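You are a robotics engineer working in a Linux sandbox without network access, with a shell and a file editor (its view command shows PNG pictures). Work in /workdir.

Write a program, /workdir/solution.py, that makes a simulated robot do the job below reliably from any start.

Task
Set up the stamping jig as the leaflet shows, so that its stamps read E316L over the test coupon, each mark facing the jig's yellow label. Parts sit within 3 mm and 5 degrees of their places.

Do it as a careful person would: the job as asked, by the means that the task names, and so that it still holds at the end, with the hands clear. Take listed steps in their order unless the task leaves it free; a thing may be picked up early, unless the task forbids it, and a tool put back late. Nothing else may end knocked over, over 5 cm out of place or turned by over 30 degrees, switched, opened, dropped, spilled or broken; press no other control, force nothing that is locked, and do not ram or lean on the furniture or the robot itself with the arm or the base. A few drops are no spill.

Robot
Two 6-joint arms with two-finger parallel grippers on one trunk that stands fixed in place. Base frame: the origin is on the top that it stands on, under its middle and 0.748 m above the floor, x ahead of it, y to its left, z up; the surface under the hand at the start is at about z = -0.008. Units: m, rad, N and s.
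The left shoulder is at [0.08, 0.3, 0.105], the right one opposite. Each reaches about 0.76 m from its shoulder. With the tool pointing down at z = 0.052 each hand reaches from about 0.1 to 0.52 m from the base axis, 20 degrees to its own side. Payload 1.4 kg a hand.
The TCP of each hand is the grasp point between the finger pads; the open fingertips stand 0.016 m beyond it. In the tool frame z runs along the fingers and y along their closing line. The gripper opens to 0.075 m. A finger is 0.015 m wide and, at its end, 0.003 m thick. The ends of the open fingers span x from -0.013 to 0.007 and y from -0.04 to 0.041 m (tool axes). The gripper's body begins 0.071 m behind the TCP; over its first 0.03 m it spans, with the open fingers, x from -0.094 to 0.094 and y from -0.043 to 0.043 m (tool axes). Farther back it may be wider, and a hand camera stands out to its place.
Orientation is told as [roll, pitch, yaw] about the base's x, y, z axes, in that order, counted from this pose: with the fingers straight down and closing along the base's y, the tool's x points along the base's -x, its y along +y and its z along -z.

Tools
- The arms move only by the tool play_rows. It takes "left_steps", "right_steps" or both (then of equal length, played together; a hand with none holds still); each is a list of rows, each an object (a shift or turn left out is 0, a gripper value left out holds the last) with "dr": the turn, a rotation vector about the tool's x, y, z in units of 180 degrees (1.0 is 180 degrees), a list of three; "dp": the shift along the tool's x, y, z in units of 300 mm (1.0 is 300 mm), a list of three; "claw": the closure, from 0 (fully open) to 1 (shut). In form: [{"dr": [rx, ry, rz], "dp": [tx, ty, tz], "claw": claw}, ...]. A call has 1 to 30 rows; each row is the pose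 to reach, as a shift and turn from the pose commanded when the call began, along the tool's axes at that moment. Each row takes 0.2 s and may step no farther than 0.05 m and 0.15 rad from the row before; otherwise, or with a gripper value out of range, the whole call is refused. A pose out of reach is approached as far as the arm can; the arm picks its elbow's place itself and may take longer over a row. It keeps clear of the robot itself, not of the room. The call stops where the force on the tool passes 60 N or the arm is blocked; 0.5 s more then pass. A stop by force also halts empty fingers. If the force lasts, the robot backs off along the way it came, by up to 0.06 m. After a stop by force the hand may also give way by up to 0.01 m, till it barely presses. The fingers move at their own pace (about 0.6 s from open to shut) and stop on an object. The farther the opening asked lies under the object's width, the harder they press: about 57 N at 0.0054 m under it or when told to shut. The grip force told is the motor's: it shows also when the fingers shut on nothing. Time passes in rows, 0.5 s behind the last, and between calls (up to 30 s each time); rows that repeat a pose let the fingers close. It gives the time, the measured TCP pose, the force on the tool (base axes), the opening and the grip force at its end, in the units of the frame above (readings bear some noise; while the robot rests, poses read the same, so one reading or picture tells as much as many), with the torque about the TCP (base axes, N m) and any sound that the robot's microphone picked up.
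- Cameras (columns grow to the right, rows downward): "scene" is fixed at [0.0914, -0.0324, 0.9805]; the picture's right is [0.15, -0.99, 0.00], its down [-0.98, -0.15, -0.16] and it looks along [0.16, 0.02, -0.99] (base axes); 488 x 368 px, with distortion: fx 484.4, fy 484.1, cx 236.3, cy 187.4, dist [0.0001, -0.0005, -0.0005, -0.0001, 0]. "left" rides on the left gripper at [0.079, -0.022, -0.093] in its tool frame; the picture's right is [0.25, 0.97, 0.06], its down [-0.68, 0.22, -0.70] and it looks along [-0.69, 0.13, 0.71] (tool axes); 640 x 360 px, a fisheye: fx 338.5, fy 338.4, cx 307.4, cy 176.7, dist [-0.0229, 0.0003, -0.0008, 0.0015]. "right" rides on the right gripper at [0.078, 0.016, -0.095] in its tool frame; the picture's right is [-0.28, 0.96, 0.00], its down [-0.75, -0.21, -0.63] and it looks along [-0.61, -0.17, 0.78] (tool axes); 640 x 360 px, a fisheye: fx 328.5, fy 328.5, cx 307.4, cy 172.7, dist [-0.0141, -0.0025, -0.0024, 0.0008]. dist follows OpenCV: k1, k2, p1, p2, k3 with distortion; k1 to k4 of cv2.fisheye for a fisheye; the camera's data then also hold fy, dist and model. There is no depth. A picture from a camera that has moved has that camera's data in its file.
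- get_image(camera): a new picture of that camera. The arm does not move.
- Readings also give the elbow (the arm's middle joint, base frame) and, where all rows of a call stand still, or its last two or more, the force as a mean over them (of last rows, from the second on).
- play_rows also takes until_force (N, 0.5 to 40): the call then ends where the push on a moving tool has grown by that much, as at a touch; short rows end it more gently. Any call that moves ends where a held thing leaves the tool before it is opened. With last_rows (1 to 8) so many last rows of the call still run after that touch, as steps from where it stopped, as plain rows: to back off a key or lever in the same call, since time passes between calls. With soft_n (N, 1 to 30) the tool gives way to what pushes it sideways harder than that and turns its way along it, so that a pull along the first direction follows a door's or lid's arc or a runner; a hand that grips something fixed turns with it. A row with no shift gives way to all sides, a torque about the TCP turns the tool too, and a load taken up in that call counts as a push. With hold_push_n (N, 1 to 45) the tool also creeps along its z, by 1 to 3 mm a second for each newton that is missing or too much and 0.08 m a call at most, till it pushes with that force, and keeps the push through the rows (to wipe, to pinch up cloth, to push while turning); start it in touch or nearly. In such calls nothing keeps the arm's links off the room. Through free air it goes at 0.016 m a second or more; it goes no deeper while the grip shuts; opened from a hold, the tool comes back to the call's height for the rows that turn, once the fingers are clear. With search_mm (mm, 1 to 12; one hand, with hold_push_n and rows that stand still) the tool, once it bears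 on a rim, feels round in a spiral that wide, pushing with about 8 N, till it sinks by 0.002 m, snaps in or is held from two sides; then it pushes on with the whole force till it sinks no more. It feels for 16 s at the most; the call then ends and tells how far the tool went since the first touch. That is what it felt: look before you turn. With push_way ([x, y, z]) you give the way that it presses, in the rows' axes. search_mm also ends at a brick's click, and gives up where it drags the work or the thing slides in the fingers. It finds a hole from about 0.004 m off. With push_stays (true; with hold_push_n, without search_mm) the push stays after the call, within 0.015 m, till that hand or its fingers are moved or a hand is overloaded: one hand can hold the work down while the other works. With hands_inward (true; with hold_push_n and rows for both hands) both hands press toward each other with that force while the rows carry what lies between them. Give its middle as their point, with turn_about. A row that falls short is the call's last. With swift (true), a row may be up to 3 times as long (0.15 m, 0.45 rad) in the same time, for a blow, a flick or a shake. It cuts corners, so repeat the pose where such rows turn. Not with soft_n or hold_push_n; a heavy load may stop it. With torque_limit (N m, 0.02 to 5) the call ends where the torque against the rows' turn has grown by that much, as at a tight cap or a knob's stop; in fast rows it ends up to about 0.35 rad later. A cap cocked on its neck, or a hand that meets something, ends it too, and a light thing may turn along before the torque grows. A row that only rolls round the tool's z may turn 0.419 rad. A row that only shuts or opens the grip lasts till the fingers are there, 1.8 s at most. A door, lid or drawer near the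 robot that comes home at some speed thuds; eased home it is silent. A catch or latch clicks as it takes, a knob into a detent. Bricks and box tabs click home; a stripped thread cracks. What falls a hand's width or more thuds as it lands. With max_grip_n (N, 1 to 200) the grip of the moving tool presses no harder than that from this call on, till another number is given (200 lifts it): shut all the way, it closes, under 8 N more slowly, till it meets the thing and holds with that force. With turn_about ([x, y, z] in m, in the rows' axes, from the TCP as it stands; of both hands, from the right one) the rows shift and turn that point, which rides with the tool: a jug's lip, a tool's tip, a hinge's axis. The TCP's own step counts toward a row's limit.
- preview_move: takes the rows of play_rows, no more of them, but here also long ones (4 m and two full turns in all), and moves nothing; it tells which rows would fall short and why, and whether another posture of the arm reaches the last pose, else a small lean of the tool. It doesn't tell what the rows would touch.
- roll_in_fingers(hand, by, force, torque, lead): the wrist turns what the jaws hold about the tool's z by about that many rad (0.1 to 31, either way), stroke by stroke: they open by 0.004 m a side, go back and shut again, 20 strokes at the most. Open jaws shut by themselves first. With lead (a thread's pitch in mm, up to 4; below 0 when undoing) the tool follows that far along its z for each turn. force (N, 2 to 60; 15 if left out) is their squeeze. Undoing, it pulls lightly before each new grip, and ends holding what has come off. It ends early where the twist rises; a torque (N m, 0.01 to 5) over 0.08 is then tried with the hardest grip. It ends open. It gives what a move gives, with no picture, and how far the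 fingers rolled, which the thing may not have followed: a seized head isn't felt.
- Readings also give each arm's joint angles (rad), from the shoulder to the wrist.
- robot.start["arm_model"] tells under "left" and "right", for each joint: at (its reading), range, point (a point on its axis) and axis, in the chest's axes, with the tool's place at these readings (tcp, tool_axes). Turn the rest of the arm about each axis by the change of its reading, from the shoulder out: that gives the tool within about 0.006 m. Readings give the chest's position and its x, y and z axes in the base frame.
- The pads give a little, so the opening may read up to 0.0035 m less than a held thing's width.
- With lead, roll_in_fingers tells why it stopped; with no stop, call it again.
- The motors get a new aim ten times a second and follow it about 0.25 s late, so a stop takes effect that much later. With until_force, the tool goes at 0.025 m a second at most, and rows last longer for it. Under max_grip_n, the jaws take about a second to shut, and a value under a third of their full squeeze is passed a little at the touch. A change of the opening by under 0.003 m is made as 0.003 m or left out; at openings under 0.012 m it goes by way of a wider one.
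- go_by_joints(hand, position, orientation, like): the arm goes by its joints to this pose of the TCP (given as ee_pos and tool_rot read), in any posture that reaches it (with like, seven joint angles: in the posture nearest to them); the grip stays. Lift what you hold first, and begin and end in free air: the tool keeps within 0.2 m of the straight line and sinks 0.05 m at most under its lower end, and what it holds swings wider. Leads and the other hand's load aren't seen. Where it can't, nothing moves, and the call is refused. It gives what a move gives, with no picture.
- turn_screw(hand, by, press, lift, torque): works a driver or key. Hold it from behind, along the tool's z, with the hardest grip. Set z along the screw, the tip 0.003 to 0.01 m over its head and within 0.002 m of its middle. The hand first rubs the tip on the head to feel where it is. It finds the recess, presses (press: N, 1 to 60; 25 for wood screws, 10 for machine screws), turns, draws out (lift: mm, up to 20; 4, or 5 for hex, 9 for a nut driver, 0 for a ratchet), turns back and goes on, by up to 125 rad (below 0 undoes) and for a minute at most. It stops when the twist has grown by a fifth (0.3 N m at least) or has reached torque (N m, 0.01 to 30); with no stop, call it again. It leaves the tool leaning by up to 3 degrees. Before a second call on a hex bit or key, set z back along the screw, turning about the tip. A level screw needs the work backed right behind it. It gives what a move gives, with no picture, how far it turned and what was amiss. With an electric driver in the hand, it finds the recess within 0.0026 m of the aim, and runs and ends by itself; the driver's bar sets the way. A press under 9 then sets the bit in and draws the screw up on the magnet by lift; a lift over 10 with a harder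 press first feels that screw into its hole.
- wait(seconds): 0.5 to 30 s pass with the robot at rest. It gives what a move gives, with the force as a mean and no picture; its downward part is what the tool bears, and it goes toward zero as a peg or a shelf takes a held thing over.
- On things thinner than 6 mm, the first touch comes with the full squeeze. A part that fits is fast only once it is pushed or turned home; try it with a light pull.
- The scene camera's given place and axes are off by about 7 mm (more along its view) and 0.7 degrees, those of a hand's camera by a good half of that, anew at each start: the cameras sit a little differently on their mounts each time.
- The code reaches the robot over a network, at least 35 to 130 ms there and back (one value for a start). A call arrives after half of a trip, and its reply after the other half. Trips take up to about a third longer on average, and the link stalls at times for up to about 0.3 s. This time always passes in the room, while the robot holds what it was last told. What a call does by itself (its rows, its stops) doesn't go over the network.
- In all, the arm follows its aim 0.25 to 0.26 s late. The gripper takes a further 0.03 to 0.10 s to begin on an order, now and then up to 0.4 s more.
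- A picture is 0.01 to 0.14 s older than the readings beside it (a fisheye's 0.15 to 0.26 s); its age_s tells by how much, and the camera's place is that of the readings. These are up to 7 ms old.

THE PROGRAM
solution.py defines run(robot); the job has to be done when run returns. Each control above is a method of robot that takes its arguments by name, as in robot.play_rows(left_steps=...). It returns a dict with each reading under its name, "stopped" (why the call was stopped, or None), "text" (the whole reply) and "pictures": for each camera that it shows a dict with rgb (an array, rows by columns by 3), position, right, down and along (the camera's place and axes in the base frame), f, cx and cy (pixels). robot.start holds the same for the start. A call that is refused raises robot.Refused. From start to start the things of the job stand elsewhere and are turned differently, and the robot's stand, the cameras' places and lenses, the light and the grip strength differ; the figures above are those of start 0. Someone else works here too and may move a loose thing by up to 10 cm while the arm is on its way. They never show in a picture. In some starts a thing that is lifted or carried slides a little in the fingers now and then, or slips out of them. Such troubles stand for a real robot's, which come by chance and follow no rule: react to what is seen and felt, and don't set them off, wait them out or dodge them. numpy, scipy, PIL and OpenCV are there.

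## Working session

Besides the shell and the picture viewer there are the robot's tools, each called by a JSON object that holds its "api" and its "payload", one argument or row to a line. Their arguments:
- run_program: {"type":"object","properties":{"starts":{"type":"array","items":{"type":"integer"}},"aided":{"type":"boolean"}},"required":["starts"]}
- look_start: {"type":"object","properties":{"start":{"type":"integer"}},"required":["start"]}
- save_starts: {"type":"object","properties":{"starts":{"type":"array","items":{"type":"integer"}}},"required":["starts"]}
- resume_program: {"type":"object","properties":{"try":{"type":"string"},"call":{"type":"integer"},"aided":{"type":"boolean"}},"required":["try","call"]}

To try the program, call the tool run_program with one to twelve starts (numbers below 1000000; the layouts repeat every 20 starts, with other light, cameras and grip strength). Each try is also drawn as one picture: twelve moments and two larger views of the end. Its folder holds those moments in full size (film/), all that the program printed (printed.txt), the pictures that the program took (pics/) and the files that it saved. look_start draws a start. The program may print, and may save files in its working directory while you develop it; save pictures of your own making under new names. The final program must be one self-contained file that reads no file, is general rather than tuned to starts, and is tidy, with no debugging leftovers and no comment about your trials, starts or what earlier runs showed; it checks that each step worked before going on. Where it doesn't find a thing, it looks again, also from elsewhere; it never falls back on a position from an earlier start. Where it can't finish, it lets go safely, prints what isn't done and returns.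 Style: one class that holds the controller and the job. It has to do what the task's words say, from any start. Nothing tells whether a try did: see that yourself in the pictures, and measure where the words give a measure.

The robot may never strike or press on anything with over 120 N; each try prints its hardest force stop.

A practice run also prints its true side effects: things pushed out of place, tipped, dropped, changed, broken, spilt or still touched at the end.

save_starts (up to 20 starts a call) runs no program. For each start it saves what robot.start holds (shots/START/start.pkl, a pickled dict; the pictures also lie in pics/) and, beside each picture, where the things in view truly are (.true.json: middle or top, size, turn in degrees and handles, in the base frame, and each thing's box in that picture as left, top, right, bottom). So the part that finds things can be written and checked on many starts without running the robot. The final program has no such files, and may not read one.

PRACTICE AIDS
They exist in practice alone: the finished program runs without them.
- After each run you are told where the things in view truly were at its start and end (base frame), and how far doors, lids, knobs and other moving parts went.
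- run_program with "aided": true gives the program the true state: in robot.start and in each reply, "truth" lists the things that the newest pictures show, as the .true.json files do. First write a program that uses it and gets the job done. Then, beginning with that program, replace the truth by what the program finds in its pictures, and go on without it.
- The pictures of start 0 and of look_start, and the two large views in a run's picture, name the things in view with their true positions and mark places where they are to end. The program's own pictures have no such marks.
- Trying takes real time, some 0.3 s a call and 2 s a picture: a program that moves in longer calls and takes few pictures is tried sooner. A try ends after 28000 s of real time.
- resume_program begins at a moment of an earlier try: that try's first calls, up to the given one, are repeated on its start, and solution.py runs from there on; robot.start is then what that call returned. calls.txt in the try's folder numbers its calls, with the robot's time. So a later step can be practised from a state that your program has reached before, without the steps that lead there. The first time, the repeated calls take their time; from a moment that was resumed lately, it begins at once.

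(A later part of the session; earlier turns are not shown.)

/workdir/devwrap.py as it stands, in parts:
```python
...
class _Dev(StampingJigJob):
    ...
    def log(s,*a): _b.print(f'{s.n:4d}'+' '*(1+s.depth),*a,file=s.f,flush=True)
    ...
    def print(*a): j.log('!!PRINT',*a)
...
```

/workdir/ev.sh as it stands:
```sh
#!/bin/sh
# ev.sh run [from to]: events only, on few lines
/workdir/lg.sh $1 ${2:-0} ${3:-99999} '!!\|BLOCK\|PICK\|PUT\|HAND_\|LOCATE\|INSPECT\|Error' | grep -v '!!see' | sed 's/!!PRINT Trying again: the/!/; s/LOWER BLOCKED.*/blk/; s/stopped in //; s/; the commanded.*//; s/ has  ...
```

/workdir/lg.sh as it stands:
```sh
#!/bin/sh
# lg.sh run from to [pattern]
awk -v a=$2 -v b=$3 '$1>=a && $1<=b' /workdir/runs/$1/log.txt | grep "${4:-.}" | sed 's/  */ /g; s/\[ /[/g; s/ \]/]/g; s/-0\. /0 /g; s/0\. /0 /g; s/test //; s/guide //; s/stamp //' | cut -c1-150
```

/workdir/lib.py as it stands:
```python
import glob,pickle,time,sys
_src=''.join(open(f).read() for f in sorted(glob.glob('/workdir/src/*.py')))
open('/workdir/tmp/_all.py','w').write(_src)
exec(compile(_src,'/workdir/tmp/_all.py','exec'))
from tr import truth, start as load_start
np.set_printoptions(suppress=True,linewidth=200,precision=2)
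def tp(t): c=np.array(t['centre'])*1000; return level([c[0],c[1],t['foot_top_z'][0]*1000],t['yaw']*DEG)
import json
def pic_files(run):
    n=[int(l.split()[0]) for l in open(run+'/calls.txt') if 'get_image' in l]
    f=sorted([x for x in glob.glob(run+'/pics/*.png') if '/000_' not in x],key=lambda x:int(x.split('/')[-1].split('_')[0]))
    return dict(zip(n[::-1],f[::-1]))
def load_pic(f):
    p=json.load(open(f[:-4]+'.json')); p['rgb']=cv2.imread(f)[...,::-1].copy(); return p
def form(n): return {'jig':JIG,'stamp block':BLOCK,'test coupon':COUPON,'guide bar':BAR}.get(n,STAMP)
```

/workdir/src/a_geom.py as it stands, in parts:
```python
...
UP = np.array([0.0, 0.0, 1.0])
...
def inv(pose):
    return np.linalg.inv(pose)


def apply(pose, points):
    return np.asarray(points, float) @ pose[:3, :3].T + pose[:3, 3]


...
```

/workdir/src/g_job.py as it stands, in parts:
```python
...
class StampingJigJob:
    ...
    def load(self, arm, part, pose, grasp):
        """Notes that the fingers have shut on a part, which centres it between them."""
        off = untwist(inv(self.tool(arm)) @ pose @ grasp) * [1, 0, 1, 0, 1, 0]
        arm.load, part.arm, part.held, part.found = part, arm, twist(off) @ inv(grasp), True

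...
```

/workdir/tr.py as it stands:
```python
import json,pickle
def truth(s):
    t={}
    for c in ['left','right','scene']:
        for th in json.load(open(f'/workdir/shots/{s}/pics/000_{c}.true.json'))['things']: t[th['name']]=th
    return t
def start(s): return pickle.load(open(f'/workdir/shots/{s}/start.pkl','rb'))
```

{"api": "run_program", "payload": {
  "starts": [10,11,13,14,15,16,17,19],
  "aided": true
}}

```text
start 10: the program ran to its end; ended at 662 s after 336 calls; force stops 0; side effects: none; picture: runs/020_start10/film.png
truly, at the start (base frame, m): stamping jig base middle [0.298, 0.032, 0.034], turned -176.0 degrees; test coupon middle [0.261, 0.196, 0.025], turned 114.0 degrees; guide bar middle [0.316, 0.226, 0.03], turned 113.0 degrees; green stamp middle [0.313, -0.263, 0.046], turned 86.0 degrees; white stamp middle [0.319, -0.168, 0.046], turned 85.0 degrees; blue stamp middle [0.239, -0.258, 0.046], turned 86.0 degrees; yellow stamp middle [0.242, -0.21, 0.046], turned 180.0 degrees; red stamp middle [0.249, -0.115, 0.046], turned 86.0 degrees; pink stamp middle [0.316, -0.215, 0.046], turned -94.0 degrees; turntable base middle [0.487, 0.4, 0.049], turned -134.0 degrees; guide board middle [0.282, 0.202, 0.01], turned -85.0 degrees; stamp block middle [0.281, -0.189, 0.016], turned -94.0 degrees; orange stamp middle [0.323, -0.121, 0.046], turned -94.0 degrees; purple stamp middle [0.246, -0.163, 0.046], turned -94.0 degrees; leaflet middle [0.56, -0.062, 0.132], turned -87.0 degrees; blanket middle [0.265, 0.61, 0.021], its own corners [[0.183, 0.601, 0.003], [0.29, 0.545, 0.001], [0.357, 0.522, 0.001], [0.314, 0.702, 0.001]], 18% lying open
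truly, at the end (base frame, m): stamping jig base middle [0.298, 0.032, 0.034], turned -176.0 degrees; test coupon middle [0.298, 0.032, 0.035], turned -176.0 degrees; guide bar middle [0.298, 0.032, 0.051], turned -176.0 degrees; green stamp middle [0.277, 0.031, 0.082], turned -177.0 degrees; white stamp middle [0.255, 0.03, 0.082], turned -176.0 degrees; blue stamp middle [0.319, 0.034, 0.082], turned -177.0 degrees; yellow stamp middle [0.297, 0.032, 0.082], turned -176.0 degrees; red stamp middle [0.339, 0.035, 0.082], turned -176.0 degrees; pink stamp middle [0.316, -0.215, 0.046], turned -94.0 degrees; guide board middle [0.282, 0.202, 0.01], turned -85.0 degrees; blanket middle [0.265, 0.61, 0.021], its own corners [[0.183, 0.601, 0.003], [0.29, 0.545, 0.001], [0.357, 0.522, 0.001], [0.314, 0.702, 0.001]], 18% lying open; purple stamp middle [0.246, -0.163, 0.046], turned -94.0 degrees; stamp block middle [0.281, -0.189, 0.016], turned -94.0 degrees; turntable base middle [0.487, 0.4, 0.049], turned -134.0 degrees; orange stamp middle [0.323, -0.121, 0.046], turned -94.0 degrees

start 11: the program ran to its end; ended at 937 s after 482 calls; force stops 0; side effects: none; picture: runs/020_start11/film.png
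truly, at the start (base frame, m): stamping jig base middle [0.292, 0.074, 0.024], turned -21.0 degrees; test coupon middle [0.229, 0.262, 0.016], turned -84.0 degrees; guide bar middle [0.292, 0.268, 0.021], turned 105.0 degrees; green stamp middle [0.346, -0.245, 0.036], turned 94.0 degrees; white stamp middle [0.34, -0.155, 0.036], turned -81.0 degrees; blue stamp middle [0.276, -0.25, 0.036], turned 94.0 degrees; yellow stamp middle [0.273, -0.205, 0.036], turned 94.0 degrees; red stamp middle [0.267, -0.115, 0.036], turned 6.0 degrees; pink stamp middle [0.343, -0.2, 0.036], turned -86.0 degrees; guide board middle [0.271, 0.261, 0.001], turned -91.0 degrees; stamp block middle [0.307, -0.18, 0.007], turned -86.0 degrees; purple stamp middle [0.27, -0.16, 0.036], turned -86.0 degrees; turntable base middle [0.424, 0.466, 0.035], turned -93.0 degrees; orange stamp middle [0.337, -0.11, 0.036], turned -86.0 degrees; leaflet middle [0.57, -0.024, 0.124], turned -74.0 degrees; blanket middle [0.279, 0.668, 0.013], its own corners [[0.197, 0.657, -0.005], [0.306, 0.605, -0.008], [0.374, 0.584, -0.008], [0.324, 0.762, -0.008]], 18% lying open
truly, at the end (base frame, m): stamping jig base middle [0.292, 0.074, 0.024], turned -21.0 degrees; test coupon middle [0.292, 0.074, 0.025], turned -21.0 degrees; guide bar middle [0.292, 0.074, 0.041], turned 159.0 degrees; green stamp middle [0.311, 0.066, 0.07], turned -20.0 degrees; white stamp middle [0.33, 0.06, 0.07], turned -20.0 degrees; blue stamp middle [0.273, 0.081, 0.07], turned -20.0 degrees; yellow stamp middle [0.292, 0.074, 0.07], turned -20.0 degrees; red stamp middle [0.255, 0.087, 0.07], turned -21.0 degrees; guide board middle [0.271, 0.261, 0.001], turned -91.0 degrees; turntable base middle [0.424, 0.466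, 0.035], turned -93.0 degrees; pink stamp middle [0.343, -0.2, 0.036], turned -86.0 degrees; purple stamp middle [0.27, -0.16, 0.036], turned -86.0 degrees; stamp block middle [0.307, -0.18, 0.007], turned -86.0 degrees; blanket middle [0.279, 0.668, 0.013], its own corners [[0.197, 0.657, -0.005], [0.306, 0.605, -0.008], [0.374, 0.584, -0.008], [0.324, 0.762, -0.008]], 18% lying open; orange stamp middle [0.337, -0.11, 0.036], turned -86.0 degrees

start 13: the program crashed; ended at 1354 s after 1000 calls; force stops 0; side effects: st red is still touched; picture: runs/020_start13/film.png
truly, at the start (base frame, m): stamping jig base middle [0.292, 0.054, 0.034], turned 25.0 degrees; test coupon middle [0.239, 0.249, 0.026], turned -80.0 degrees; guide bar middle [0.295, 0.264, 0.032], turned 107.0 degrees; green stamp middle [0.281, -0.232, 0.046], turned 91.0 degrees; white stamp middle [0.353, -0.135, 0.046], turned 86.0 degrees; blue stamp middle [0.355, -0.231, 0.046], turned 91.0 degrees; yellow stamp middle [0.28, -0.184, 0.046], turned 91.0 degrees; red stamp middle [0.278, -0.089, 0.046], turned 91.0 degrees; pink stamp middle [0.354, -0.183, 0.046], turned -89.0 degrees; guide board middle [0.276, 0.256, 0.01], turned -80.0 degrees; turntable base middle [0.432, 0.429, 0.043], turned -56.0 degrees; stamp block middle [0.316, -0.16, 0.016], turned -89.0 degrees; purple stamp middle [0.279, -0.137, 0.046], turned -89.0 degrees; orange stamp middle [0.352, -0.088, 0.046], turned -89.0 degrees; leaflet middle [0.59, 0.111, 0.132], turned -90.0 degrees; blanket middle [0.301, 0.657, 0.021], its own corners [[0.219, 0.649, 0.003], [0.326, 0.592, 0.001], [0.392, 0.568, 0.001], [0.351, 0.748, 0.001]], 18% lying open
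truly, at the end (base frame, m): stamping jig base middle [0.291, 0.054, 0.034], turned 25.0 degrees; test coupon middle [0.291, 0.054, 0.035], turned 25.0 degrees; guide bar middle [0.291, 0.054, 0.052], turned 25.0 degrees; green stamp middle [0.31, 0.063, 0.082], turned 25.0 degrees; white stamp middle [0.33, 0.072, 0.082], turned 24.0 degrees; blue stamp middle [0.273, 0.046, 0.082], turned 25.0 degrees; yellow stamp middle [0.291, 0.054, 0.082], turned 24.0 degrees; red stamp middle [0.254, 0.041, 0.103], turned 25.0 degrees; orange stamp middle [0.352, -0.088, 0.046], turned -89.0 degrees; purple stamp middle [0.279, -0.137, 0.046], turned -89.0 degrees; guide board middle [0.276, 0.256, 0.01], turned -80.0 degrees; stamp block middle [0.316, -0.16, 0.016], turned -89.0 degrees; turntable base middle [0.432, 0.429, 0.043], turned -56.0 degrees; pink stamp middle [0.354, -0.183, 0.046], turned -89.0 degrees; blanket middle [0.301, 0.657, 0.021], its own corners [[0.219, 0.649, 0.003], [0.326, 0.592, 0.001], [0.392, 0.568, 0.001], [0.351, 0.748, 0.001]], 18% lying open; leaflet middle [0.59, 0.111, 0.132], turned -90.0 degrees
call cap

start 14: the program ran to its end; ended at 865 s after 466 calls; force stops 0; side effects: none; picture: runs/020_start14/film.png
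truly, at the start (base frame, m): stamping jig base middle [0.251, -0.038, 0.031], turned 147.0 degrees; test coupon middle [0.248, 0.173, 0.024], turned 88.0 degrees; guide bar middle [0.315, 0.149, 0.029], turned 96.0 degrees; green stamp middle [0.387, -0.282, 0.042], turned 104.0 degrees; white stamp middle [0.367, -0.196, 0.042], turned 10.0 degrees; blue stamp middle [0.321, -0.298, 0.042], turned 103.0 degrees; yellow stamp middle [0.29, -0.169, 0.042], turned 104.0 degrees; red stamp middle [0.31, -0.255, 0.042], turned 104.0 degrees; pink stamp middle [0.377, -0.239, 0.042], turned -76.0 degrees; turntable base middle [0.423, 0.364, 0.046], turned -54.0 degrees; stamp block middle [0.338, -0.225, 0.014], turned -76.0 degrees; purple stamp middle [0.3, -0.212, 0.042], turned -76.0 degrees; orange stamp middle [0.356, -0.153, 0.042], turned -76.0 degrees; guide board middle [0.288, 0.172, 0.009], turned -92.0 degrees; blanket middle [0.271, 0.59, 0.021], its own corners [[0.189, 0.578, 0.002], [0.299, 0.527, 0.0], [0.367, 0.507, 0.0], [0.315, 0.684, 0.0]], 18% lying open; leaflet middle [0.611, 0.017, 0.132], turned -82.0 degrees
truly, at the end (base frame, m): stamping jig base middle [0.251, -0.038, 0.031], turned 147.0 degrees; test coupon middle [0.251, -0.037, 0.032], turned 147.0 degrees; guide bar middle [0.251, -0.038, 0.047], turned 147.0 degrees; green stamp middle [0.235, -0.027, 0.076], turned 147.0 degrees; white stamp middle [0.219, -0.016, 0.076], turned 147.0 degrees; blue stamp middle [0.268, -0.049, 0.076], turned 146.0 degrees; yellow stamp middle [0.252, -0.038, 0.076], turned 147.0 degrees; red stamp middle [0.284, -0.06, 0.076], turned 146.0 degrees; purple stamp middle [0.3, -0.212, 0.042], turned -76.0 degrees; pink stamp middle [0.377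, -0.239, 0.042], turned -76.0 degrees; stamp block middle [0.338, -0.226, 0.014], turned -76.0 degrees; turntable base middle [0.423, 0.364, 0.046], turned -54.0 degrees; guide board middle [0.288, 0.172, 0.009], turned -92.0 degrees; orange stamp middle [0.356, -0.153, 0.042], turned -76.0 degrees

start 15: the program ran to its end; ended at 868 s after 468 calls; force stops 0; side effects: none; picture: runs/020_start15/film.png
truly, at the start (base frame, m): stamping jig base middle [0.251, 0.091, 0.025], turned 142.0 degrees; test coupon middle [0.24, 0.296, 0.018], turned 92.0 degrees; guide bar middle [0.32, 0.277, 0.023], turned 92.0 degrees; green stamp middle [0.304, -0.133, 0.036], turned 110.0 degrees; white stamp middle [0.355, -0.074, 0.036], turned 107.0 degrees; blue stamp middle [0.279, -0.052, 0.036], turned 107.0 degrees; yellow stamp middle [0.379, -0.155, 0.036], turned -69.0 degrees; red stamp middle [0.316, -0.174, 0.036], turned 102.0 degrees; leaflet middle [0.545, 0.208, 0.127], turned -77.0 degrees; guide board middle [0.271, 0.296, 0.004], turned -91.0 degrees; pink stamp middle [0.367, -0.115, 0.036], turned -73.0 degrees; stamp block middle [0.329, -0.104, 0.008], turned -73.0 degrees; turntable base middle [0.409, 0.508, 0.043], turned -86.0 degrees; purple stamp middle [0.292, -0.093, 0.036], turned -73.0 degrees; orange stamp middle [0.342, -0.034, 0.036], turned -73.0 degrees
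truly, at the end (base frame, m): stamping jig base middle [0.251, 0.091, 0.025], turned 142.0 degrees; test coupon middle [0.252, 0.091, 0.025], turned 142.0 degrees; guide bar middle [0.252, 0.091, 0.04], turned -38.0 degrees; green stamp middle [0.237, 0.102, 0.068], turned 144.0 degrees; white stamp middle [0.222, 0.114, 0.068], turned 142.0 degrees; blue stamp middle [0.266, 0.079, 0.068], turned 141.0 degrees; yellow stamp middle [0.252, 0.091, 0.068], turned 142.0 degrees; red stamp middle [0.281, 0.067, 0.068], turned 141.0 degrees; guide board middle [0.271, 0.296, 0.004], turned -91.0 degrees; turntable base middle [0.409, 0.508, 0.043], turned -86.0 degrees; blanket middle [0.157, 0.684, 0.016], its own corners [[0.078, 0.661, -0.003], [0.194, 0.626, -0.005], [0.264, 0.616, -0.005], [0.188, 0.784, -0.005]], 18% lying open; purple stamp middle [0.291, -0.093, 0.036], turned -73.0 degrees; pink stamp middle [0.367, -0.115, 0.036], turned -73.0 degrees; stamp block middle [0.329, -0.104, 0.008], turned -73.0 degrees; leaflet middle [0.545, 0.208, 0.127], turned -77.0 degrees; orange stamp middle [0.342, -0.034, 0.036], turned -73.0 degrees

start 16: the program ran to its end; ended at 720 s after 356 calls; force stops 0; side effects: none; picture: runs/020_start16/film.png
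truly, at the start (base frame, m): stamping jig base middle [0.288, 0.133, 0.032], turned -166.0 degrees; test coupon middle [0.215, 0.309, 0.022], turned 106.0 degrees; guide bar middle [0.266, 0.337, 0.027], turned 107.0 degrees; green stamp middle [0.303, -0.062, 0.044], turned 107.0 degrees; white stamp middle [0.317, -0.107, 0.044], turned 107.0 degrees; blue stamp middle [0.275, 0.028, 0.044], turned 107.0 degrees; yellow stamp middle [0.359, 0.005, 0.044], turned 107.0 degrees; red stamp middle [0.387, -0.085, 0.044], turned 107.0 degrees; leaflet middle [0.554, 0.172, 0.13], turned -69.0 degrees; orange stamp middle [0.345, 0.05, 0.044], turned -73.0 degrees; guide board middle [0.24, 0.329, 0.007], turned -69.0 degrees; pink stamp middle [0.373, -0.04, 0.044], turned -73.0 degrees; purple stamp middle [0.289, -0.017, 0.044], turned -73.0 degrees; stamp block middle [0.331, -0.028, 0.013], turned -73.0 degrees; turntable base middle [0.31, 0.617, 0.041], turned -64.0 degrees
truly, at the end (base frame, m): stamping jig base middle [0.288, 0.133, 0.032], turned -166.0 degrees; test coupon middle [0.288, 0.134, 0.032], turned -166.0 degrees; guide bar middle [0.288, 0.133, 0.049], turned -166.0 degrees; green stamp middle [0.268, 0.129, 0.079], turned -166.0 degrees; white stamp middle [0.247, 0.123, 0.079], turned -166.0 degrees; blue stamp middle [0.308, 0.138, 0.079], turned -166.0 degrees; yellow stamp middle [0.288, 0.133, 0.079], turned -166.0 degrees; red stamp middle [0.328, 0.143, 0.079], turned -166.0 degrees; guide board middle [0.24, 0.329, 0.007], turned -69.0 degrees; turntable base middle [0.31, 0.617, 0.041], turned -64.0 degrees; orange stamp middle [0.345, 0.05, 0.044], turned -73.0 degrees; leaflet middle [0.554, 0.172, 0.13], turned -69.0 degrees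; purple stamp middle [0.289, -0.017, 0.044], turned -73.0 degrees; blanket middle [0.122, 0.755, 0.019], its own corners [[0.044, 0.728, 0.001], [0.161, 0.697, -0.002], [0.231, 0.689, -0.001], [0.15, 0.855, -0.002]], 18% lying open; pink stamp middle [0.373, -0.04, 0.044], turned -73.0 degrees; stamp block middle [0.331, -0.028, 0.013], turned -73.0 degrees

start 17: the program ran to its end; ended at 723 s after 349 calls; force stops 0; side effects: none; picture: runs/020_start17/film.png
truly, at the start (base frame, m): stamping jig base middle [0.312, 0.017, 0.028], turned 17.0 degrees; test coupon middle [0.269, 0.193, 0.019], turned 93.0 degrees; guide bar middle [0.347, 0.19, 0.025], turned 89.0 degrees; green stamp middle [0.267, -0.135, 0.04], turned 74.0 degrees; white stamp middle [0.238, -0.274, 0.04], turned 78.0 degrees; blue stamp middle [0.31, -0.289, 0.04], turned 85.0 degrees; yellow stamp middle [0.248, -0.227, 0.04], turned -15.0 degrees; red stamp middle [0.329, -0.196, 0.04], turned -107.0 degrees; pink stamp middle [0.32, -0.242, 0.04], turned -102.0 degrees; guide board middle [0.31, 0.196, 0.004], turned -87.0 degrees; orange stamp middle [0.339, -0.15, 0.04], turned -102.0 degrees; stamp block middle [0.289, -0.212, 0.01], turned -102.0 degrees; turntable base middle [0.533, 0.345, 0.043], turned -148.0 degrees; purple stamp middle [0.258, -0.181, 0.04], turned -102.0 degrees; blanket middle [0.333, 0.586, 0.016], its own corners [[0.25, 0.585, -0.003], [0.352, 0.52, -0.005], [0.417, 0.491, -0.005], [0.389, 0.673, -0.005]], 18% lying open; leaflet middle [0.575, 0.001, 0.127], turned -101.0 degrees
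truly, at the end (base frame, m): stamping jig base middle [0.312, 0.017, 0.028], turned 17.0 degrees; guide bar middle [0.312, 0.017, 0.046], turned -163.0 degrees; green stamp middle [0.332, 0.023, 0.076], turned 16.0 degrees; white stamp middle [0.352, 0.029, 0.076], turned 17.0 degrees; blue stamp middle [0.292, 0.011, 0.076], turned 18.0 degrees; yellow stamp middle [0.312, 0.017, 0.076], turned 17.0 degrees; red stamp middle [0.272, 0.005, 0.076], turned 17.0 degrees; pink stamp middle [0.32, -0.242, 0.04], turned -102.0 degrees; blanket middle [0.333, 0.586, 0.016], its own corners [[0.25, 0.585, -0.003], [0.352, 0.52, -0.005], [0.417, 0.491, -0.005], [0.389, 0.673, -0.005]], 18% lying open; stamp block middle [0.289, -0.212, 0.01], turned -102.0 degrees; purple stamp middle [0.258, -0.181, 0.04], turned -102.0 degrees; guide board middle [0.31, 0.196, 0.004], turned -87.0 degrees; orange stamp middle [0.339, -0.15, 0.04], turned -102.0 degrees; turntable base middle [0.533, 0.345, 0.043], turned -148.0 degrees

start 19: the program ran to its end; ended at 1536 s after 810 calls; force stops 0; side effects: none; picture: runs/020_start19/film.png
truly, at the start (base frame, m): stamping jig base middle [0.238, -0.002, 0.028], turned -4.0 degrees; test coupon middle [0.267, 0.261, 0.021], turned -109.0 degrees; guide bar middle [0.337, 0.227, 0.026], turned 80.0 degrees; green stamp middle [0.205, -0.111, 0.039], turned 69.0 degrees; white stamp middle [0.25, -0.173, 0.039], turned 69.0 degrees; blue stamp middle [0.22, -0.251, 0.039], turned 69.0 degrees; yellow stamp middle [0.16, -0.228, 0.039], turned 69.0 degrees; red stamp middle [0.175, -0.189, 0.039], turned 69.0 degrees; pink stamp middle [0.235, -0.212, 0.039], turned -111.0 degrees; guide board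 middle [0.307, 0.249, 0.007], turned -106.0 degrees; stamp block middle [0.212, -0.181, 0.012], turned -111.0 degrees; orange stamp middle [0.265, -0.134, 0.039], turned -111.0 degrees; turntable base middle [0.555, 0.346, 0.042], turned -139.0 degrees; purple stamp middle [0.19, -0.15, 0.039], turned -111.0 degrees; leaflet middle [0.474, -0.119, 0.13], turned -90.0 degrees; blanket middle [0.431, 0.605, 0.019], its own corners [[0.35, 0.621, 0.001], [0.436, 0.536, -0.001], [0.493, 0.494, -0.001], [0.504, 0.678, -0.001]], 18% lying open
truly, at the end (base frame, m): stamping jig base middle [0.238, -0.002, 0.028], turned -4.0 degrees; test coupon middle [0.238, -0.002, 0.028], turned 176.0 degrees; guide bar middle [0.238, -0.002, 0.043], turned -4.0 degrees; green stamp middle [0.256, -0.003, 0.07], turned -3.0 degrees; white stamp middle [0.275, -0.005, 0.07], turned -4.0 degrees; blue stamp middle [0.219, -0.001, 0.07], turned -3.0 degrees; yellow stamp middle [0.238, -0.002, 0.07], turned -5.0 degrees; red stamp middle [0.201, 0.0, 0.07], turned -4.0 degrees; pink stamp middle [0.235, -0.212, 0.039], turned -111.0 degrees; guide board middle [0.307, 0.249, 0.007], turned -106.0 degrees; stamp block middle [0.212, -0.181, 0.012], turned -111.0 degrees; purple stamp middle [0.19, -0.15, 0.039], turned -111.0 degrees; orange stamp middle [0.265, -0.134, 0.039], turned -111.0 degrees; blanket middle [0.431, 0.605, 0.019], its own corners [[0.35, 0.621, 0.001], [0.436, 0.536, -0.001], [0.493, 0.494, -0.001], [0.504, 0.678, -0.001]], 18% lying open; turntable base middle [0.555, 0.346, 0.042], turned -139.0 degrees; leaflet middle [0.474, -0.119, 0.13], turned -90.0 degrees
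```

```bash
cd /workdir; for s in 13 19 11 14 15; do echo "== $s"; ./ev.sh 020_start$s 0 9999 1500; done
```

```text
== 13
 6 LOCATE jig| 38 LOCATE block| 56 LOCATE bar| 65 LOCATE coupon| 72 PICK coupon| 87 PUT coupon pocket| 105 PICK bar| 122 PUT bar pins| 154 PICK L| 169 PUT L hole 4| 202 PICK 6| 215 STOP row 10 (right hand): the held thing left the tool| 215 ! 6.| 215 LOCATE 6| 228 INSPECT| 238 PICK 6| 255 PUT 6 hole 3| 281 PICK 1| 296 PUT 1 hole 2| 323 PICK 3| 339 PUT 3 hole 1| 363 PICK E| 377 PUT E hole 0| 470 blk| 558 blk| 646 blk| 734 blk| 822 blk| 910 blk| 998 blk|

== 19
 6 LOCATE jig| 38 LOCATE block| 60 LOCATE bar| 69 LOCATE coupon| 76 PICK coupon| 90 PUT coupon pocket| 125 blk| 147 blk| 156 blk| 171 PICK bar| 185 PUT bar pins| 205 PICK 1| 220 PUT 1 hole 0| 243 PICK L| 258 PUT L hole 4| 281 PICK 6| 293 STOP row 8 (right hand): the held thing left the tool| 293 ! 6.| 293 LOCATE 6| 305 INSPECT| 316 PICK 6| 327 STOP row 9 (right hand): the held thing left the tool| 327 ! 6.| 327 LOCATE 6| 340 INSPECT| 353 PICK 1| 369 PUT 1 hole 2| 372 STOP row 13 (left hand): the held thing left the tool| 372 !!SOUND heard: thud| 372 ! 1.| 372 LOCATE 1| 394 PICK 1| 407 HAND_OVER| 427 PUT 1 slot 2| 453 INSPECT| 464 PICK 3| 479 PUT 3 hole 1| 505 PICK 6| 520 PUT 6 hole 3| 538 PICK 1| 553 PUT 1 hole 2| 555 STOP row 22 (right hand): the held thing left the tool| 555 !!SOUND heard: thud| 555 ! 1.| 555 LOCATE 1| 568 PICK 1| 584 HAND_OVER| 586 STOP row 11 (right hand): the held thing left the tool| 586 !!SOUND heard: thud| 586 ! 1.| 586 LOCATE 1| 599 PICK 1| 612 HAND_OVER| 634 PUT 1 slot 7| 658 INSPECT| 673 PICK 1| 687 PUT 1 hole 2| 715 PICK E| 728 STOP row 7 (right hand): the held thing left the tool| 728 ! E.| 728 LOCATE E| 742 INSPECT| 753 PICK E| 768 PUT E hole 0| 799 INSPECT|

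== 11
 6 LOCATE jig| 38 LOCATE block| 56 LOCATE bar| 65 LOCATE coupon| 72 PICK coupon| 89 PUT coupon pocket| 109 PICK bar| 123 PUT bar pins| 148 PICK 6| 162 PUT 6 slot 0| 182 PICK 3| 196 PUT 3 slot 4| 214 PICK 1| 229 PUT 1 slot 5| 258 PICK L| 272 PUT L hole 4| 296 PICK 6| 309 PUT 6 hole 3| 347 PICK 1| 361 PUT 1 hole 2| 394 PICK E| 411 PUT E hole 0| 435 PICK 3| 449 PUT 3 hole 1| 468 INSPECT|

== 14
 6 LOCATE jig| 49 LOCATE block| 67 LOCATE bar| 76 LOCATE coupon| 83 PICK coupon| 95 PUT coupon pocket| 107 blk| 114 blk| 119 blk| 126 blk| 136 blk| 153 blk| 169 PICK bar| 184 PUT bar pins| 207 PICK E| 222 PUT E hole 0| 247 PICK 1| 260 PUT 1 hole 2| 280 PICK 6| 296 PUT 6 hole 3| 314 PICK L| 328 PUT L hole 4| 347 PICK 3| 363 PUT 3 slot 4| 386 PICK 3| 399 PUT 3 slot 7| 418 PICK 3| 431 PUT 3 hole 1| 454 INSPECT|

== 15
 6 LOCATE jig| 38 LOCATE block| 58 LOCATE bar| 67 LOCATE coupon| 74 PICK coupon| 89 PUT coupon pocket| 105 blk| 111 blk| 125 PICK bar| 142 PUT bar pins| 165 PICK 3| 180 PUT 3 hole 1| 201 PICK 1| 216 PUT 1 slot 7| 238 PICK E| 254 PUT E hole 0| 280 PICK 1| 294 PUT 1 hole 2| 315 PICK 6| 330 PUT 6 hole 3| 354 PICK L| 370 PUT L hole 4| 405 blk| 420 blk| 454 INSPECT|
```

```bash
cd /workdir && ./lg.sh 020_start13 360 650 | cut -c1-150 | head -60
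```

```text
 361 CHECK_SEAT 3
 362 see jig 0.37 [0.3 0.5 -0.5 0 -0.1 -0.1]
 362 seat bar 0.37 [0 0 0.1 0 0 -0.1] 
 362 seat 3 0.44 [0 0 0.5 0 0 0.9] CHECK
 362 plan E ('right', 3.0, 'hole 0', 0, 'tilt', -15, 'k', 0) 0.1
 363 PICK E
 367 see block 0.4 0.4 [6. -2.2 1.5 -0.1 -0.6 -0.]
 367 seat E 0.39 [0.2 -0.2 0.1 -0.4 -0.2 -1.3] 
 370 see block 0.46 0.46 [0 0.4 1.2 0 -0.1 0.]
 370 seat E 0.36 [0.2 0 0.2 -0.1 -0.4 -1.8] 
 370 settle True 0 [-1.1 -0.2 -2.7 0.2 0.5 -0.4] -> [-1.1 -0.2 -2.7 0.2 0.5 -0.4] droop [2. 0 0 -1. -1. -1.] [4. 12. 7. 7. 7. 7.]
 372 see block 0.42 [0.5 1.1 0 0 0 -0.1]
 372 seat E 0.42 [0.1 0 0.2 -0.2 -0.2 0.5] 
 373 settle True 1 [-1. -0.9 -2.5 1. -0.2 1.8] -> [-0.2 0 0.6 -0.2 -0.1 0.1] droop [1. 3. -1. 0 -2. -2.] [4. 12. 7. 7. 7. 7.]
 376 load [0.26, 0.29] [0.1 0 0.1 0.9 0.1 -0.2] foot [0.3 -1.3 0.1] open 11.5
 376 plan E ('right', 2.6, 'hole 0', 0, 'tilt', -15, 'k', 0) 0.0
 377 PUT E hole 0
 381 see jig 0.3 0.3 [4.1 1.2 5.7 0.3 0 0.1]
 381 seat bar 0.39 [0.1 0 0.1 0 0 -0.1] 
 381 load [0.29, 0.31] [-0.3 0.1 0 0.2 0.1 0.] foot [-0.1 -0.2 -0.] open 11.5
 384 see jig 0.35 0.35 [-3.5 -1.8 -4.4 -0.3 0.1 0.]
 384 seat bar 0.39 [-0.1 0 0 0 0 -0.1] 
 384 load [0.33, 0.37] [-0.2 0.1 -0.3 -0.1 0.3 -0.2] foot [0.2 0.1 -0.3] open 11.5
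 405 settle False 20 [-1.9 2.6 13.2 0.9 -0.8 0.5] -> [11.9 5.3 11.7 1.2 -3. -0.1] droop [0 20 11. 1. -9. 6.] [4. 16. 9. 10 12. 7.]
 406 see jig 0.34 [-3.1 3.6 -1.7 0.1 0.1 0.3]
 406 seat bar 0.32 [0 0 0.1 0.1 0 -0.1] 
 406 ?load [0.14, 0.19] [0 0 0 0 0 -0.] foot [0 0 0.] open 11.5
 426 settle False 20 [14.7 1.9 13.3 1.1 -3. -0.4] -> [21.6 3. 12.2 2. -3.8 -0.5] droop [4. 32. 18. 13. -21. 6.] [5. 16. 9. 10 14. 7.]
 427 see jig 0.37 [0.7 -0.8 0.1 0.2 0 -0.3]
 427 seat bar 0.32 [0 0.1 0.1 0.1 0 -0.1] 
 427 ?load [0.15, 0.17] [0 0 0 0 0 -0.] foot [0 0 0.] open 11.8
 447 settle False 20 [20.9 3.9 12.2 1.8 -3.7 -0.3] -> [18.4 5.9 10.9 2.7 -2.3 0.1] droop [6. 43. 26. 25. -33. 8.] [5. 16. 10 10 14. 7.]
 448 see jig 0.38 [-1.9 1.7 -1. 0.2 0.1 0.4]
 448 seat bar 0.25 [0 0 0.1 0 0 -0.1] 
 448 ?load [0.14, 0.16] [0 0 0 0 0 -0.] foot [0 0 0.] open 11.8
 468 settle False 20 [20.3 4.6 11.9 2.6 -2.4 -0.2] -> [20 5.4 11.4 2.5 -3. -0.1] droop [10 54. 33. 37. -45. 9.] [6. 16. 11. 10 14. 7.]
 469 see jig 0.37 [-1.2 0.1 -0.6 -0.3 0 0.1]
 469 seat bar 0.24 [0 0 0.1 0 0 -0.1] 
 469 ?load [0.14, 0.19] [0 0 0 0 0 -0.] foot [0 0 0.] open 11.8
 470 LOWER BLOCKED E [21.3 4.9 36.3 2.8 -2.9 -0.2] -> [25.4 7.7 36.1 4.5 -5.4 -0.2] F 18.7
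 472 see jig 0.38 0.38 [1. 0.5 1.1 0 -0.1 -0.1]
 472 seat bar 0.25 [0 -0.1 0.1 0 0 -0.1] 
 472 ?load [0.06, 0.13] [0 0 0 0 0 -0.] foot [0 0 0.] open 11.8
 493 settle False 20 [22.8 3.7 10.7 0.8 -4.5 -0.6] -> [22.9 4.5 10.8 0.7 -4.2 -0.5] droop [11. 41. 34. 42. -42. 9.] [6. 16. 10 10 14. 7.]
 494 see jig 0.38 [-0.5 -3.5 -1.3 -0.6 0.2 -0.4]
 494 seat bar 0.35 [0 -0.3 0.1 0 0 -0.1] 
 494 ?load [0.07, 0.14] [0 0 0 0 0 -0.] foot [0 0 0.] open 11.8
 514 settle False 20 [23. 7.1 12.1 1.4 -4.4 -0.1] -> [20.5 8.6 11.8 2.2 -4.1 -0.1] droop [12. 52. 42. 54. -54. 13.] [6. 16. 11. 10 14. 9.]
 515 see jig 0.38 [-2.7 2. -0.2 0 -0.1 0.5]
 515 seat bar 0.35 [0 -0.2 0.1 0 0 -0.1] 
 515 ?load [0.1, 0.11] [0 0 0 0 0 -0.] foot [0 0 0.] open 11.8
 535 settle False 20 [23.3 6.8 12. 2.1 -4. -0.5] -> [21.9 7.7 11.8 2.4 -3.3 -0.3] droop [13. 63. 50 66. -66. 14.] [6. 16. 12. 10 14. 9.]
 536 see jig 0.37 [-1.3 1. 0.2 0 -0.1 -0.]
 536 seat bar 0.36 [0 -0.2 0.1 0 0 -0.1] 
 536 ?load [0.08, 0.14] [0 0 0 0 0 -0.] foot [0 0 0.] open 11.8
 556 settle False 20 [23.3 6.8 11.6 2.3 -3.3 -0.4] -> [23. 6.8 11.1 2.4 -3. -0.2] droop [15. 72. 57. 78. -78. 15.] [6. 16. 11. 10 14. 9.]
 557 see jig 0.36 [-0.5 -0.4 -0.2 -0.1 0 0.2]
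 557 seat bar 0.37 [0 -0.2 0.1 0 0 -0.1] 
 557 ?load [0.08, 0.09] [0 0 0 0 0 -0.] foot [0 0 0.] open 11.8
 558 LOWER BLOCKED E [23.5 7.1 35.6 2.5 -3. -0.3] -> [27.2 9.7 33.6 4.2 -5.3 -0.3] F 22.3
```

```bash
cd /workdir && cat pv.py ov.py; python3 pv.py 2 640 020_start13:381 384 406 427
```

```text
"""pv.py cols width run:call ... : raw pictures (the last picture at or before the call)"""
from lib import *
cols,w=int(sys.argv[1]),int(sys.argv[2]); ims=[]; run=None
for a in sys.argv[3:]:
    if ':' in a: run,a=a.split(':'); P=pic_files(glob.glob('runs/'+run)[0])
    n=max(k for k in P if k<=int(a)); im=cv2.resize(cv2.imread(P[n]),(w,w*9//16),interpolation=cv2.INTER_AREA); cv2.putText(im,f'{run[-7:]}:{n}',(3,14),0,.5,(0,0,255)); ims.append(im)
while len(ims)%cols: ims.append(ims[0]*0)
cv2.imwrite('tmp/a.png',np.vstack([np.hstack(ims[i:i+cols]) for i in range(0,len(ims),cols)]))
"""ov.py run cols zoom id[:name[:raw]] ... : overlays of logged fits, cropped around the named thing"""
from lib import *
run,cols,zoom=sys.argv[1],int(sys.argv[2]),float(sys.argv[3])
run=glob.glob(f'runs/{run}')[0]; F=pickle.load(open(run+'/fits.pkl','rb'))
def form(n): return {'jig':JIG,'stamp block':BLOCK,'test coupon':COUPON,'guide bar':BAR}.get(n,STAMP)
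ims=[]; W=1560//cols; H=min(int(360*zoom),440)
for a in sys.argv[4:]:
    i,name,raw=(a.split(':')+['',''])[:3]; f=pic_files(run)[int(i)]; im=cv2.imread(f)
    import json; pic=json.load(open(f[:-4]+'.json')); im=cv2.resize(im,None,fx=zoom,fy=zoom,interpolation=cv2.INTER_CUBIC); c=np.array(im.shape[1::-1])/2
    best={}
    for e in F:
        if int(e[0].split('_')[0])==int(i) and (e[1] not in best or e[5]>best[e[1]][5]): best[e[1]]=e
    for n,e in best.items():
        if name and name not in n: continue
        sh=joined([placed(form(m),P,e[3]) for m,P in e[2]]); pic['rgb']=np.zeros((360,640)); v=Record(picture=pic)
        m,px,sp=visible_edges(v,sh,e[4],e[7])[:3]
        if name and len(px): c=(px.min(0)+px.max(0))/2*zoom
        for p,s in zip(px,sp):
            if not raw: cv2.line(im,*[tuple(int(x) for x in ((p+k*s+.5)*zoom-.5)*16) for k in(-.2,.2)],(0,255,0) if 'stamp ' not in n or 'block' in n else (255,255,0),1,cv2.LINE_AA,4)
    im=cv2.getRectSubPix(im,(W,H),tuple(map(float,c.round())))[::-1,::-1].copy(); cv2.putText(im,a,(3,14),0,.5,(0,0,255)); ims.append(im)
while len(ims)%cols: ims.append(ims[0]*0)
cv2.imwrite('tmp/a.png',np.vstack([np.hstack(ims[i:i+cols]) for i in range(0,len(ims),cols)]))
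```

View /workdir/tmp/a.png

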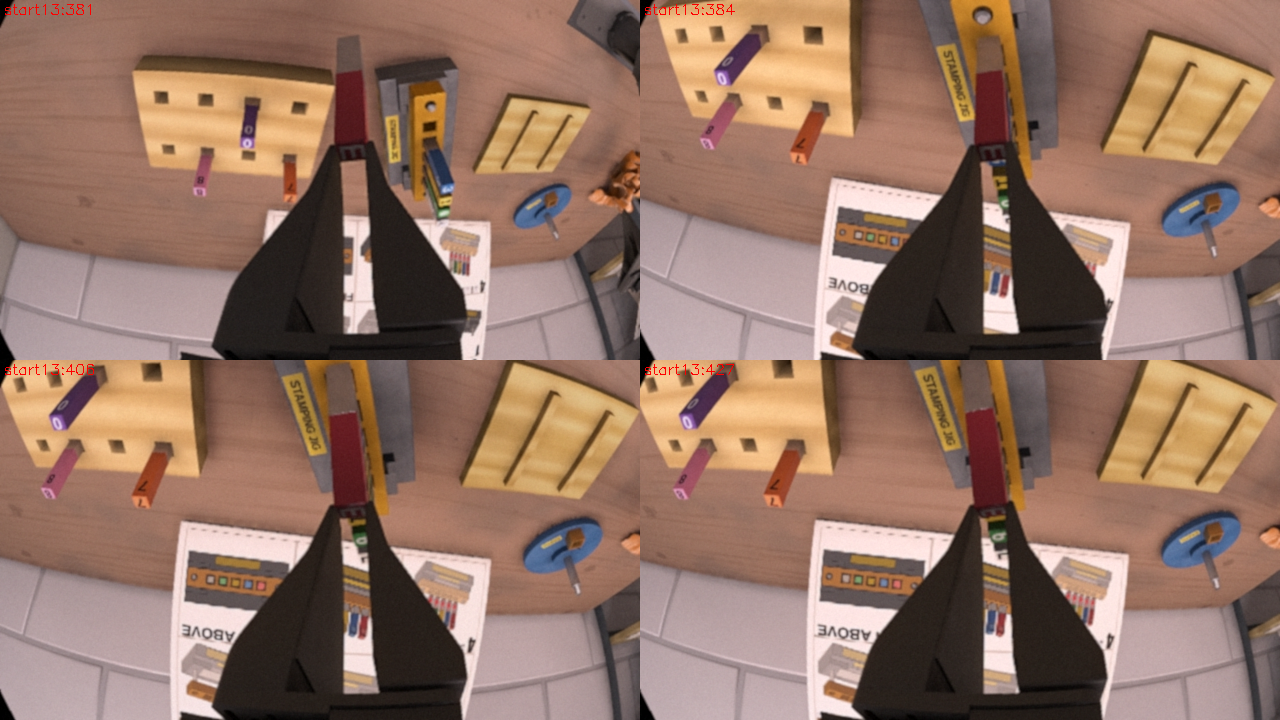

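```bash
cd /workdir && cat > tq.py <<'EOF'
"""tq.py run mine true calls..: believed vs true middle, in the jig's frame"""
from lib import *
S=pickle.load(open(f'runs/{sys.argv[1]}/states.pkl','rb'))
for n in map(int,sys.argv[4:]):
    s=S[n]; T={t[0]:t[2] for t in s['things']}; k=[x for x in T if sys.argv[2] in x][0]; t=[v for x,v in s['truth'].items() if sys.argv[3] in x][0]
    h=40 if 'stamp ' in k else 5 if 'coupon' in k else 10
    print(n,apply(inv(T['jig'])@T[k],UP*h*s['scale']),apply(inv(tp(s['truth']['stamping jig base'])),np.array(t['centre'])*1000),np.array(t['size'])*1000,np.array(t['foot_top_z'])*1000,round(s['scale'],3))
EOF
python3 tq.py 020_start13 "stamp E" "red stamp" 372 376 381 384 406 427 469 472; python3 ov.py 020_start13 4 2.2 "376:stamp E" "384:stamp E" "406:stamp E" "472:stamp E"; sed -n 383,390p runs/020_start13/calls.txt | cut -c1-200
```

```text
372 [ -73.38 -125.54   49.08] [ -73.12 -123.69   46.  ] [13. 13. 85.] [ 4. 89.] 1.066
376 [ -76.06 -125.06   82.74] [ -74.45 -124.17   63.  ] [13. 13. 85.] [ 21. 106.] 1.066
381 [-178.45  -76.93  188.74] [-180.07  -73.82  165.  ] [13. 13. 85.] [122. 208.] 1.066
384 [-54.53  -0.72 117.2 ] [-51.47   0.83 104.  ] [13. 13. 85.] [ 62. 147.] 1.066
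406 [-33.06   4.43 119.2 ] [-40.3    1.14 103.  ] [13. 13. 85.] [ 61. 146.] 1.066
427 [-23.86   1.52 119.72] [-38.06   1.2  103.  ] [13. 13. 85.] [ 60. 145.] 1.066
469 [-24.81   3.65 118.91] [-37.64   2.1  103.  ] [13. 13. 85.] [ 60. 145.] 1.066
472 [-21.16   4.13 120.44] [-37.64   2.1  102.  ] [13. 13. 85.] [ 60. 145.] 1.066
383 728.0 s play_rows
384 728.0 s get_image
385 731.1 s play_rows
386 732.1 s play_rows
387 733.0 s play_rows
388 734.0 s play_rows
389 735.0 s play_rows
390 735.9 s play_rows
```

View /workdir/tmp/a.png

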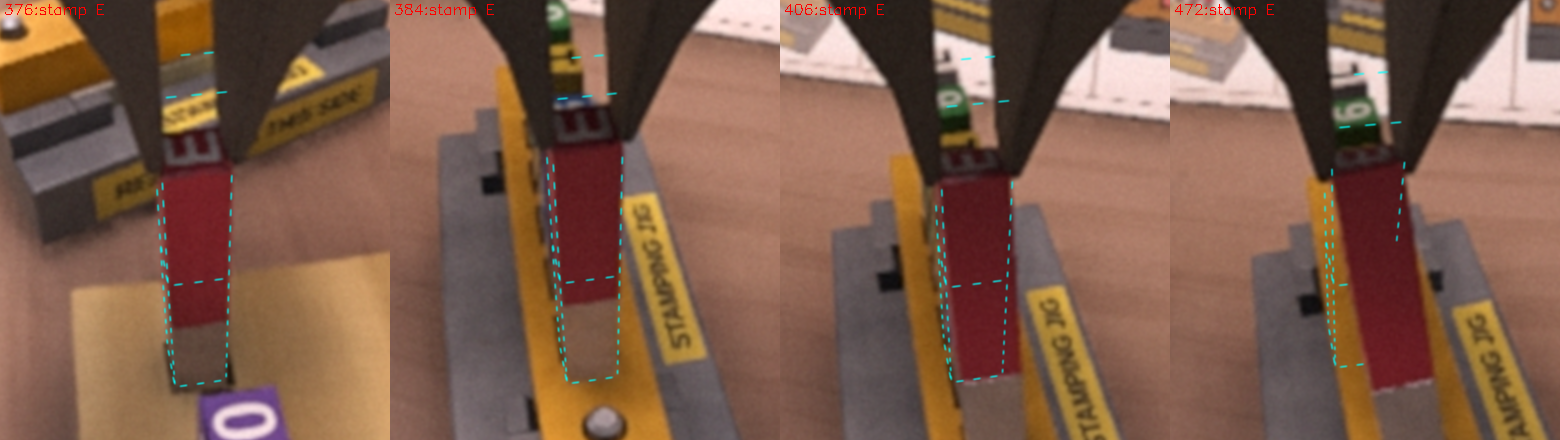

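```bash
cd /workdir && cat > tmp/q.py <<'EOF'
import glob,re,numpy as np
for f in sorted(glob.glob('runs/0*/log.txt')):
    name=None; out=[]; picks=0; forced=False
    for l in open(f):
        w=l.split()
        if len(w)>1 and w[1]=='PICK': name=w[-1]; picks+=1; first=True
        if 'FORCED' in l: forced=True
        if 'left the tool' in l and 'STOP' in l:
            if not forced: out.append(f"{w[0]} {name} SLIP{'(lift)' if first else ''} r{(re.findall(r'row (\d+)',l)+['?'])[0]}")
            forced=False
        if len(w)>1 and w[1]=='load' and l.count('[')>=3:
            v=np.array(re.findall(r'\[([^\]]*)\]',l)[1].split(),float)
            if len(v)==6 and (abs(v[2])>2 or abs(v[4])>4): out.append(f"{w[0]} {name} {'(lift)' if first else ''}x{v[0]} z{v[2]} a{v[4]}")
            first=False
    if picks: print(f[5:-8],picks,' | '.join(out))
EOF
python3 tmp/q.py
```

```text
009_start0 4 146 E (lift)x-0.4 z-3.4 a0.9 | 149 E x0.1 z-2.5 a0.2
010_start0 7 91 coupon (lift)x0.5 z-3.9 a2.6 | 107 coupon x0.9 z-0.9 a-4.9 | 120 coupon x0.0 z1.4 a-4.4
010_start1 3 173 coupon x1.8 z-0.1 a-4.1 | 259 coupon x2.4 z-0.0 a-5.7 | 411 coupon x0.6 z2.1 a-1.3 | 514 E (lift)x1.5 z-2.5 a-0.8 | 515 E SLIP r6
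010_start2 8 317 3 x-1.5 z1.1 a5.6 | 356 3 x0.0 z-0.3 a-4.2 | 379 3 x4.1 z3.8 a-2.1 | 434 6 x3.7 z4.8 a2.2 | 437 6 x0.2 z4.4 a-3.2 | 493 6 x0.5 z4.4 a0.0
010_start5 4 260 3 SLIP(lift) r14
011_start0 6 
011_start12 15 
011_start3 9 234 1 (lift)x2.0 z-2.7 a-1.9 | 2459 L x-1.1 z-2.2 a2.7 | 10468 L x1.5 z-3.4 a-2.8
011_start6 7 117 coupon x0.5 z0.6 a-4.9 | 235 L (lift)x2.0 z-2.9 a-0.9
012_start0 5 
012_start12 5 
012_start2 5 161 L (lift)x2.3 z-2.1 a-1.3
012_start5 5 54 L (lift)x1.6 z-2.2 a-1.2
013_start2 5 229 L (lift)x1.1 z-3.5 a-0.2
013_start5 5 54 L (lift)x2.3 z-2.6 a-1.5 | 142 E x-1.5 z0.6 a4.8
014_start2 4 
014_start5 3 
015_start2 2 65 L (lift)x1.7 z-2.1 a-1.3
015_start5 2 105 L x-0.6 z2.2 a-2.6 | 182 L x-0.6 z0.6 a-11.1
016_start0 8 84 coupon x0.5 z0.7 a-4.3 | 227 1 (lift)x0.9 z-4.7 a4.1 | 230 1 x1.9 z1.4 a-5.5 | 274 6 x5.8 z2.3 a-2.2 | 290 E (lift)x0.7 z-2.7 a0.5 | 336 E x-0.1 z1.3 a5.9
016_start18 26 245 L (lift)x4.2 z5.2 a-0.5 | 246 L SLIP r6 | 275 L (lift)x1.2 z-2.5 a0.8 | 378 E SLIP r30
016_start3 9 
016_start5 8 101 bar SLIP r7 | 280 1 (lift)x2.0 z-2.8 a-0.5
019_start1 12 130 coupon x0.9 z2.4 a4.9 | 312 1 SLIP r26 | 587 1 (lift)x-1.5 z2.7 a-1.9 | 680 1 x-0.4 z2.7 a-1.2
019_start4 16 
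019_start7 10 
019_start8 8 119 coupon x-0.6 z-0.4 a5.7 | 134 coupon x1.6 z0.8 a-4.8 | 149 coupon x-1.5 z-0.7 a4.2
020_start10 7 
020_start11 10 
020_start13 8 215 6 SLIP(lift) r10 | 934 E x6.9 z2.1 a1.3 | 976 E x2.8 z3.0 a1.8 | 997 E x-0.5 z2.2 a8.9
020_start14 9 
020_start15 8 
020_start16 7 273 1 x0.6 z-2.7 a1.1 | 330 L x0.8 z-2.5 a0.7
020_start17 7 285 E x1.8 z-3.5 a0.0
020_start19 16 189 bar x0.6 z2.3 a-0.6 | 293 6 SLIP(lift) r8 | 327 6 SLIP(lift) r9 | 372 1 SLIP r13 | 407 1 (lift)x-3.4 z2.3 a1.3 | 555 1 SLIP r22 | 586 1 SLIP r11 | 728 E SLIP(lift) r7
```

```bash
cd /workdir && cat > tslide.py <<'EOF'
from lib import *
COL={'E':'red','3':'blue','1':'yellow','6':'green','L':'white'}
for r in sorted(sum([glob.glob('runs/'+a+'*') for a in sys.argv[1:]],[])):
    S=pickle.load(open(r+'/states.pkl','rb')); out=[]; name=None; cur=[]
    for l in list(open(r+'/log.txt'))+['0 PICK x']:
        w=l.split()
        if len(w)>1 and w[1]=='PICK':
            if cur and (np.ptp(cur)>6 or max(cur)>7): out.append(f'{n0} {name} {cur}')
            name=' '.join(w[2:]); cur=[]; n0=w[0]
        if len(w)>1 and w[1] in('load','?load') and len(cur)<5:
            ns=[int(w[0])] if cur else [max(k for k in S if k<int(w[0])),int(w[0])]
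            for n in ns:
                s=S[n]; P=[t[2] for t in s['things'] if t[0]==name][0]; t=s['truth'][COL[name[-1]]+' stamp' if 'stamp' in name else name]
                cur.append(round(apply(P,UP*(40 if 'stamp' in name else 5 if 'coupon' in name else 10)*s['scale'])[2]-t['centre'][2]*1000))
    print(r[5:],' | '.join(out))
EOF
python3 tslide.py 016 019 020
```

```text
016_start0 215 stamp 1 [-3, -3, 5, 0, 0]
016_start18 231 stamp L [-4, 6]
016_start3 
016_start5 187 stamp L [1, 0, 7, 4, 2] | 302 stamp 3 [1, 1, 9, 2, 2]
019_start1 100 test coupon [-2, -2, 1, 2, 7] | 570 stamp 1 [9, 10, 0, 6, 3]
019_start4 
019_start7 
019_start8 
020_start10 
020_start11 
020_start13 281 stamp 1 [-1, -2, 4, -3, -3] | 323 stamp 3 [-5, -5, 2, -1, -2] | 363 stamp E [-1, 15, 20, 15, 14]
020_start14 
020_start15 
020_start16 
020_start17 
020_start19 171 guide bar [-3, -1, 4, 1, 1] | 599 stamp 1 [6, 5, -4, 3, 3]
```

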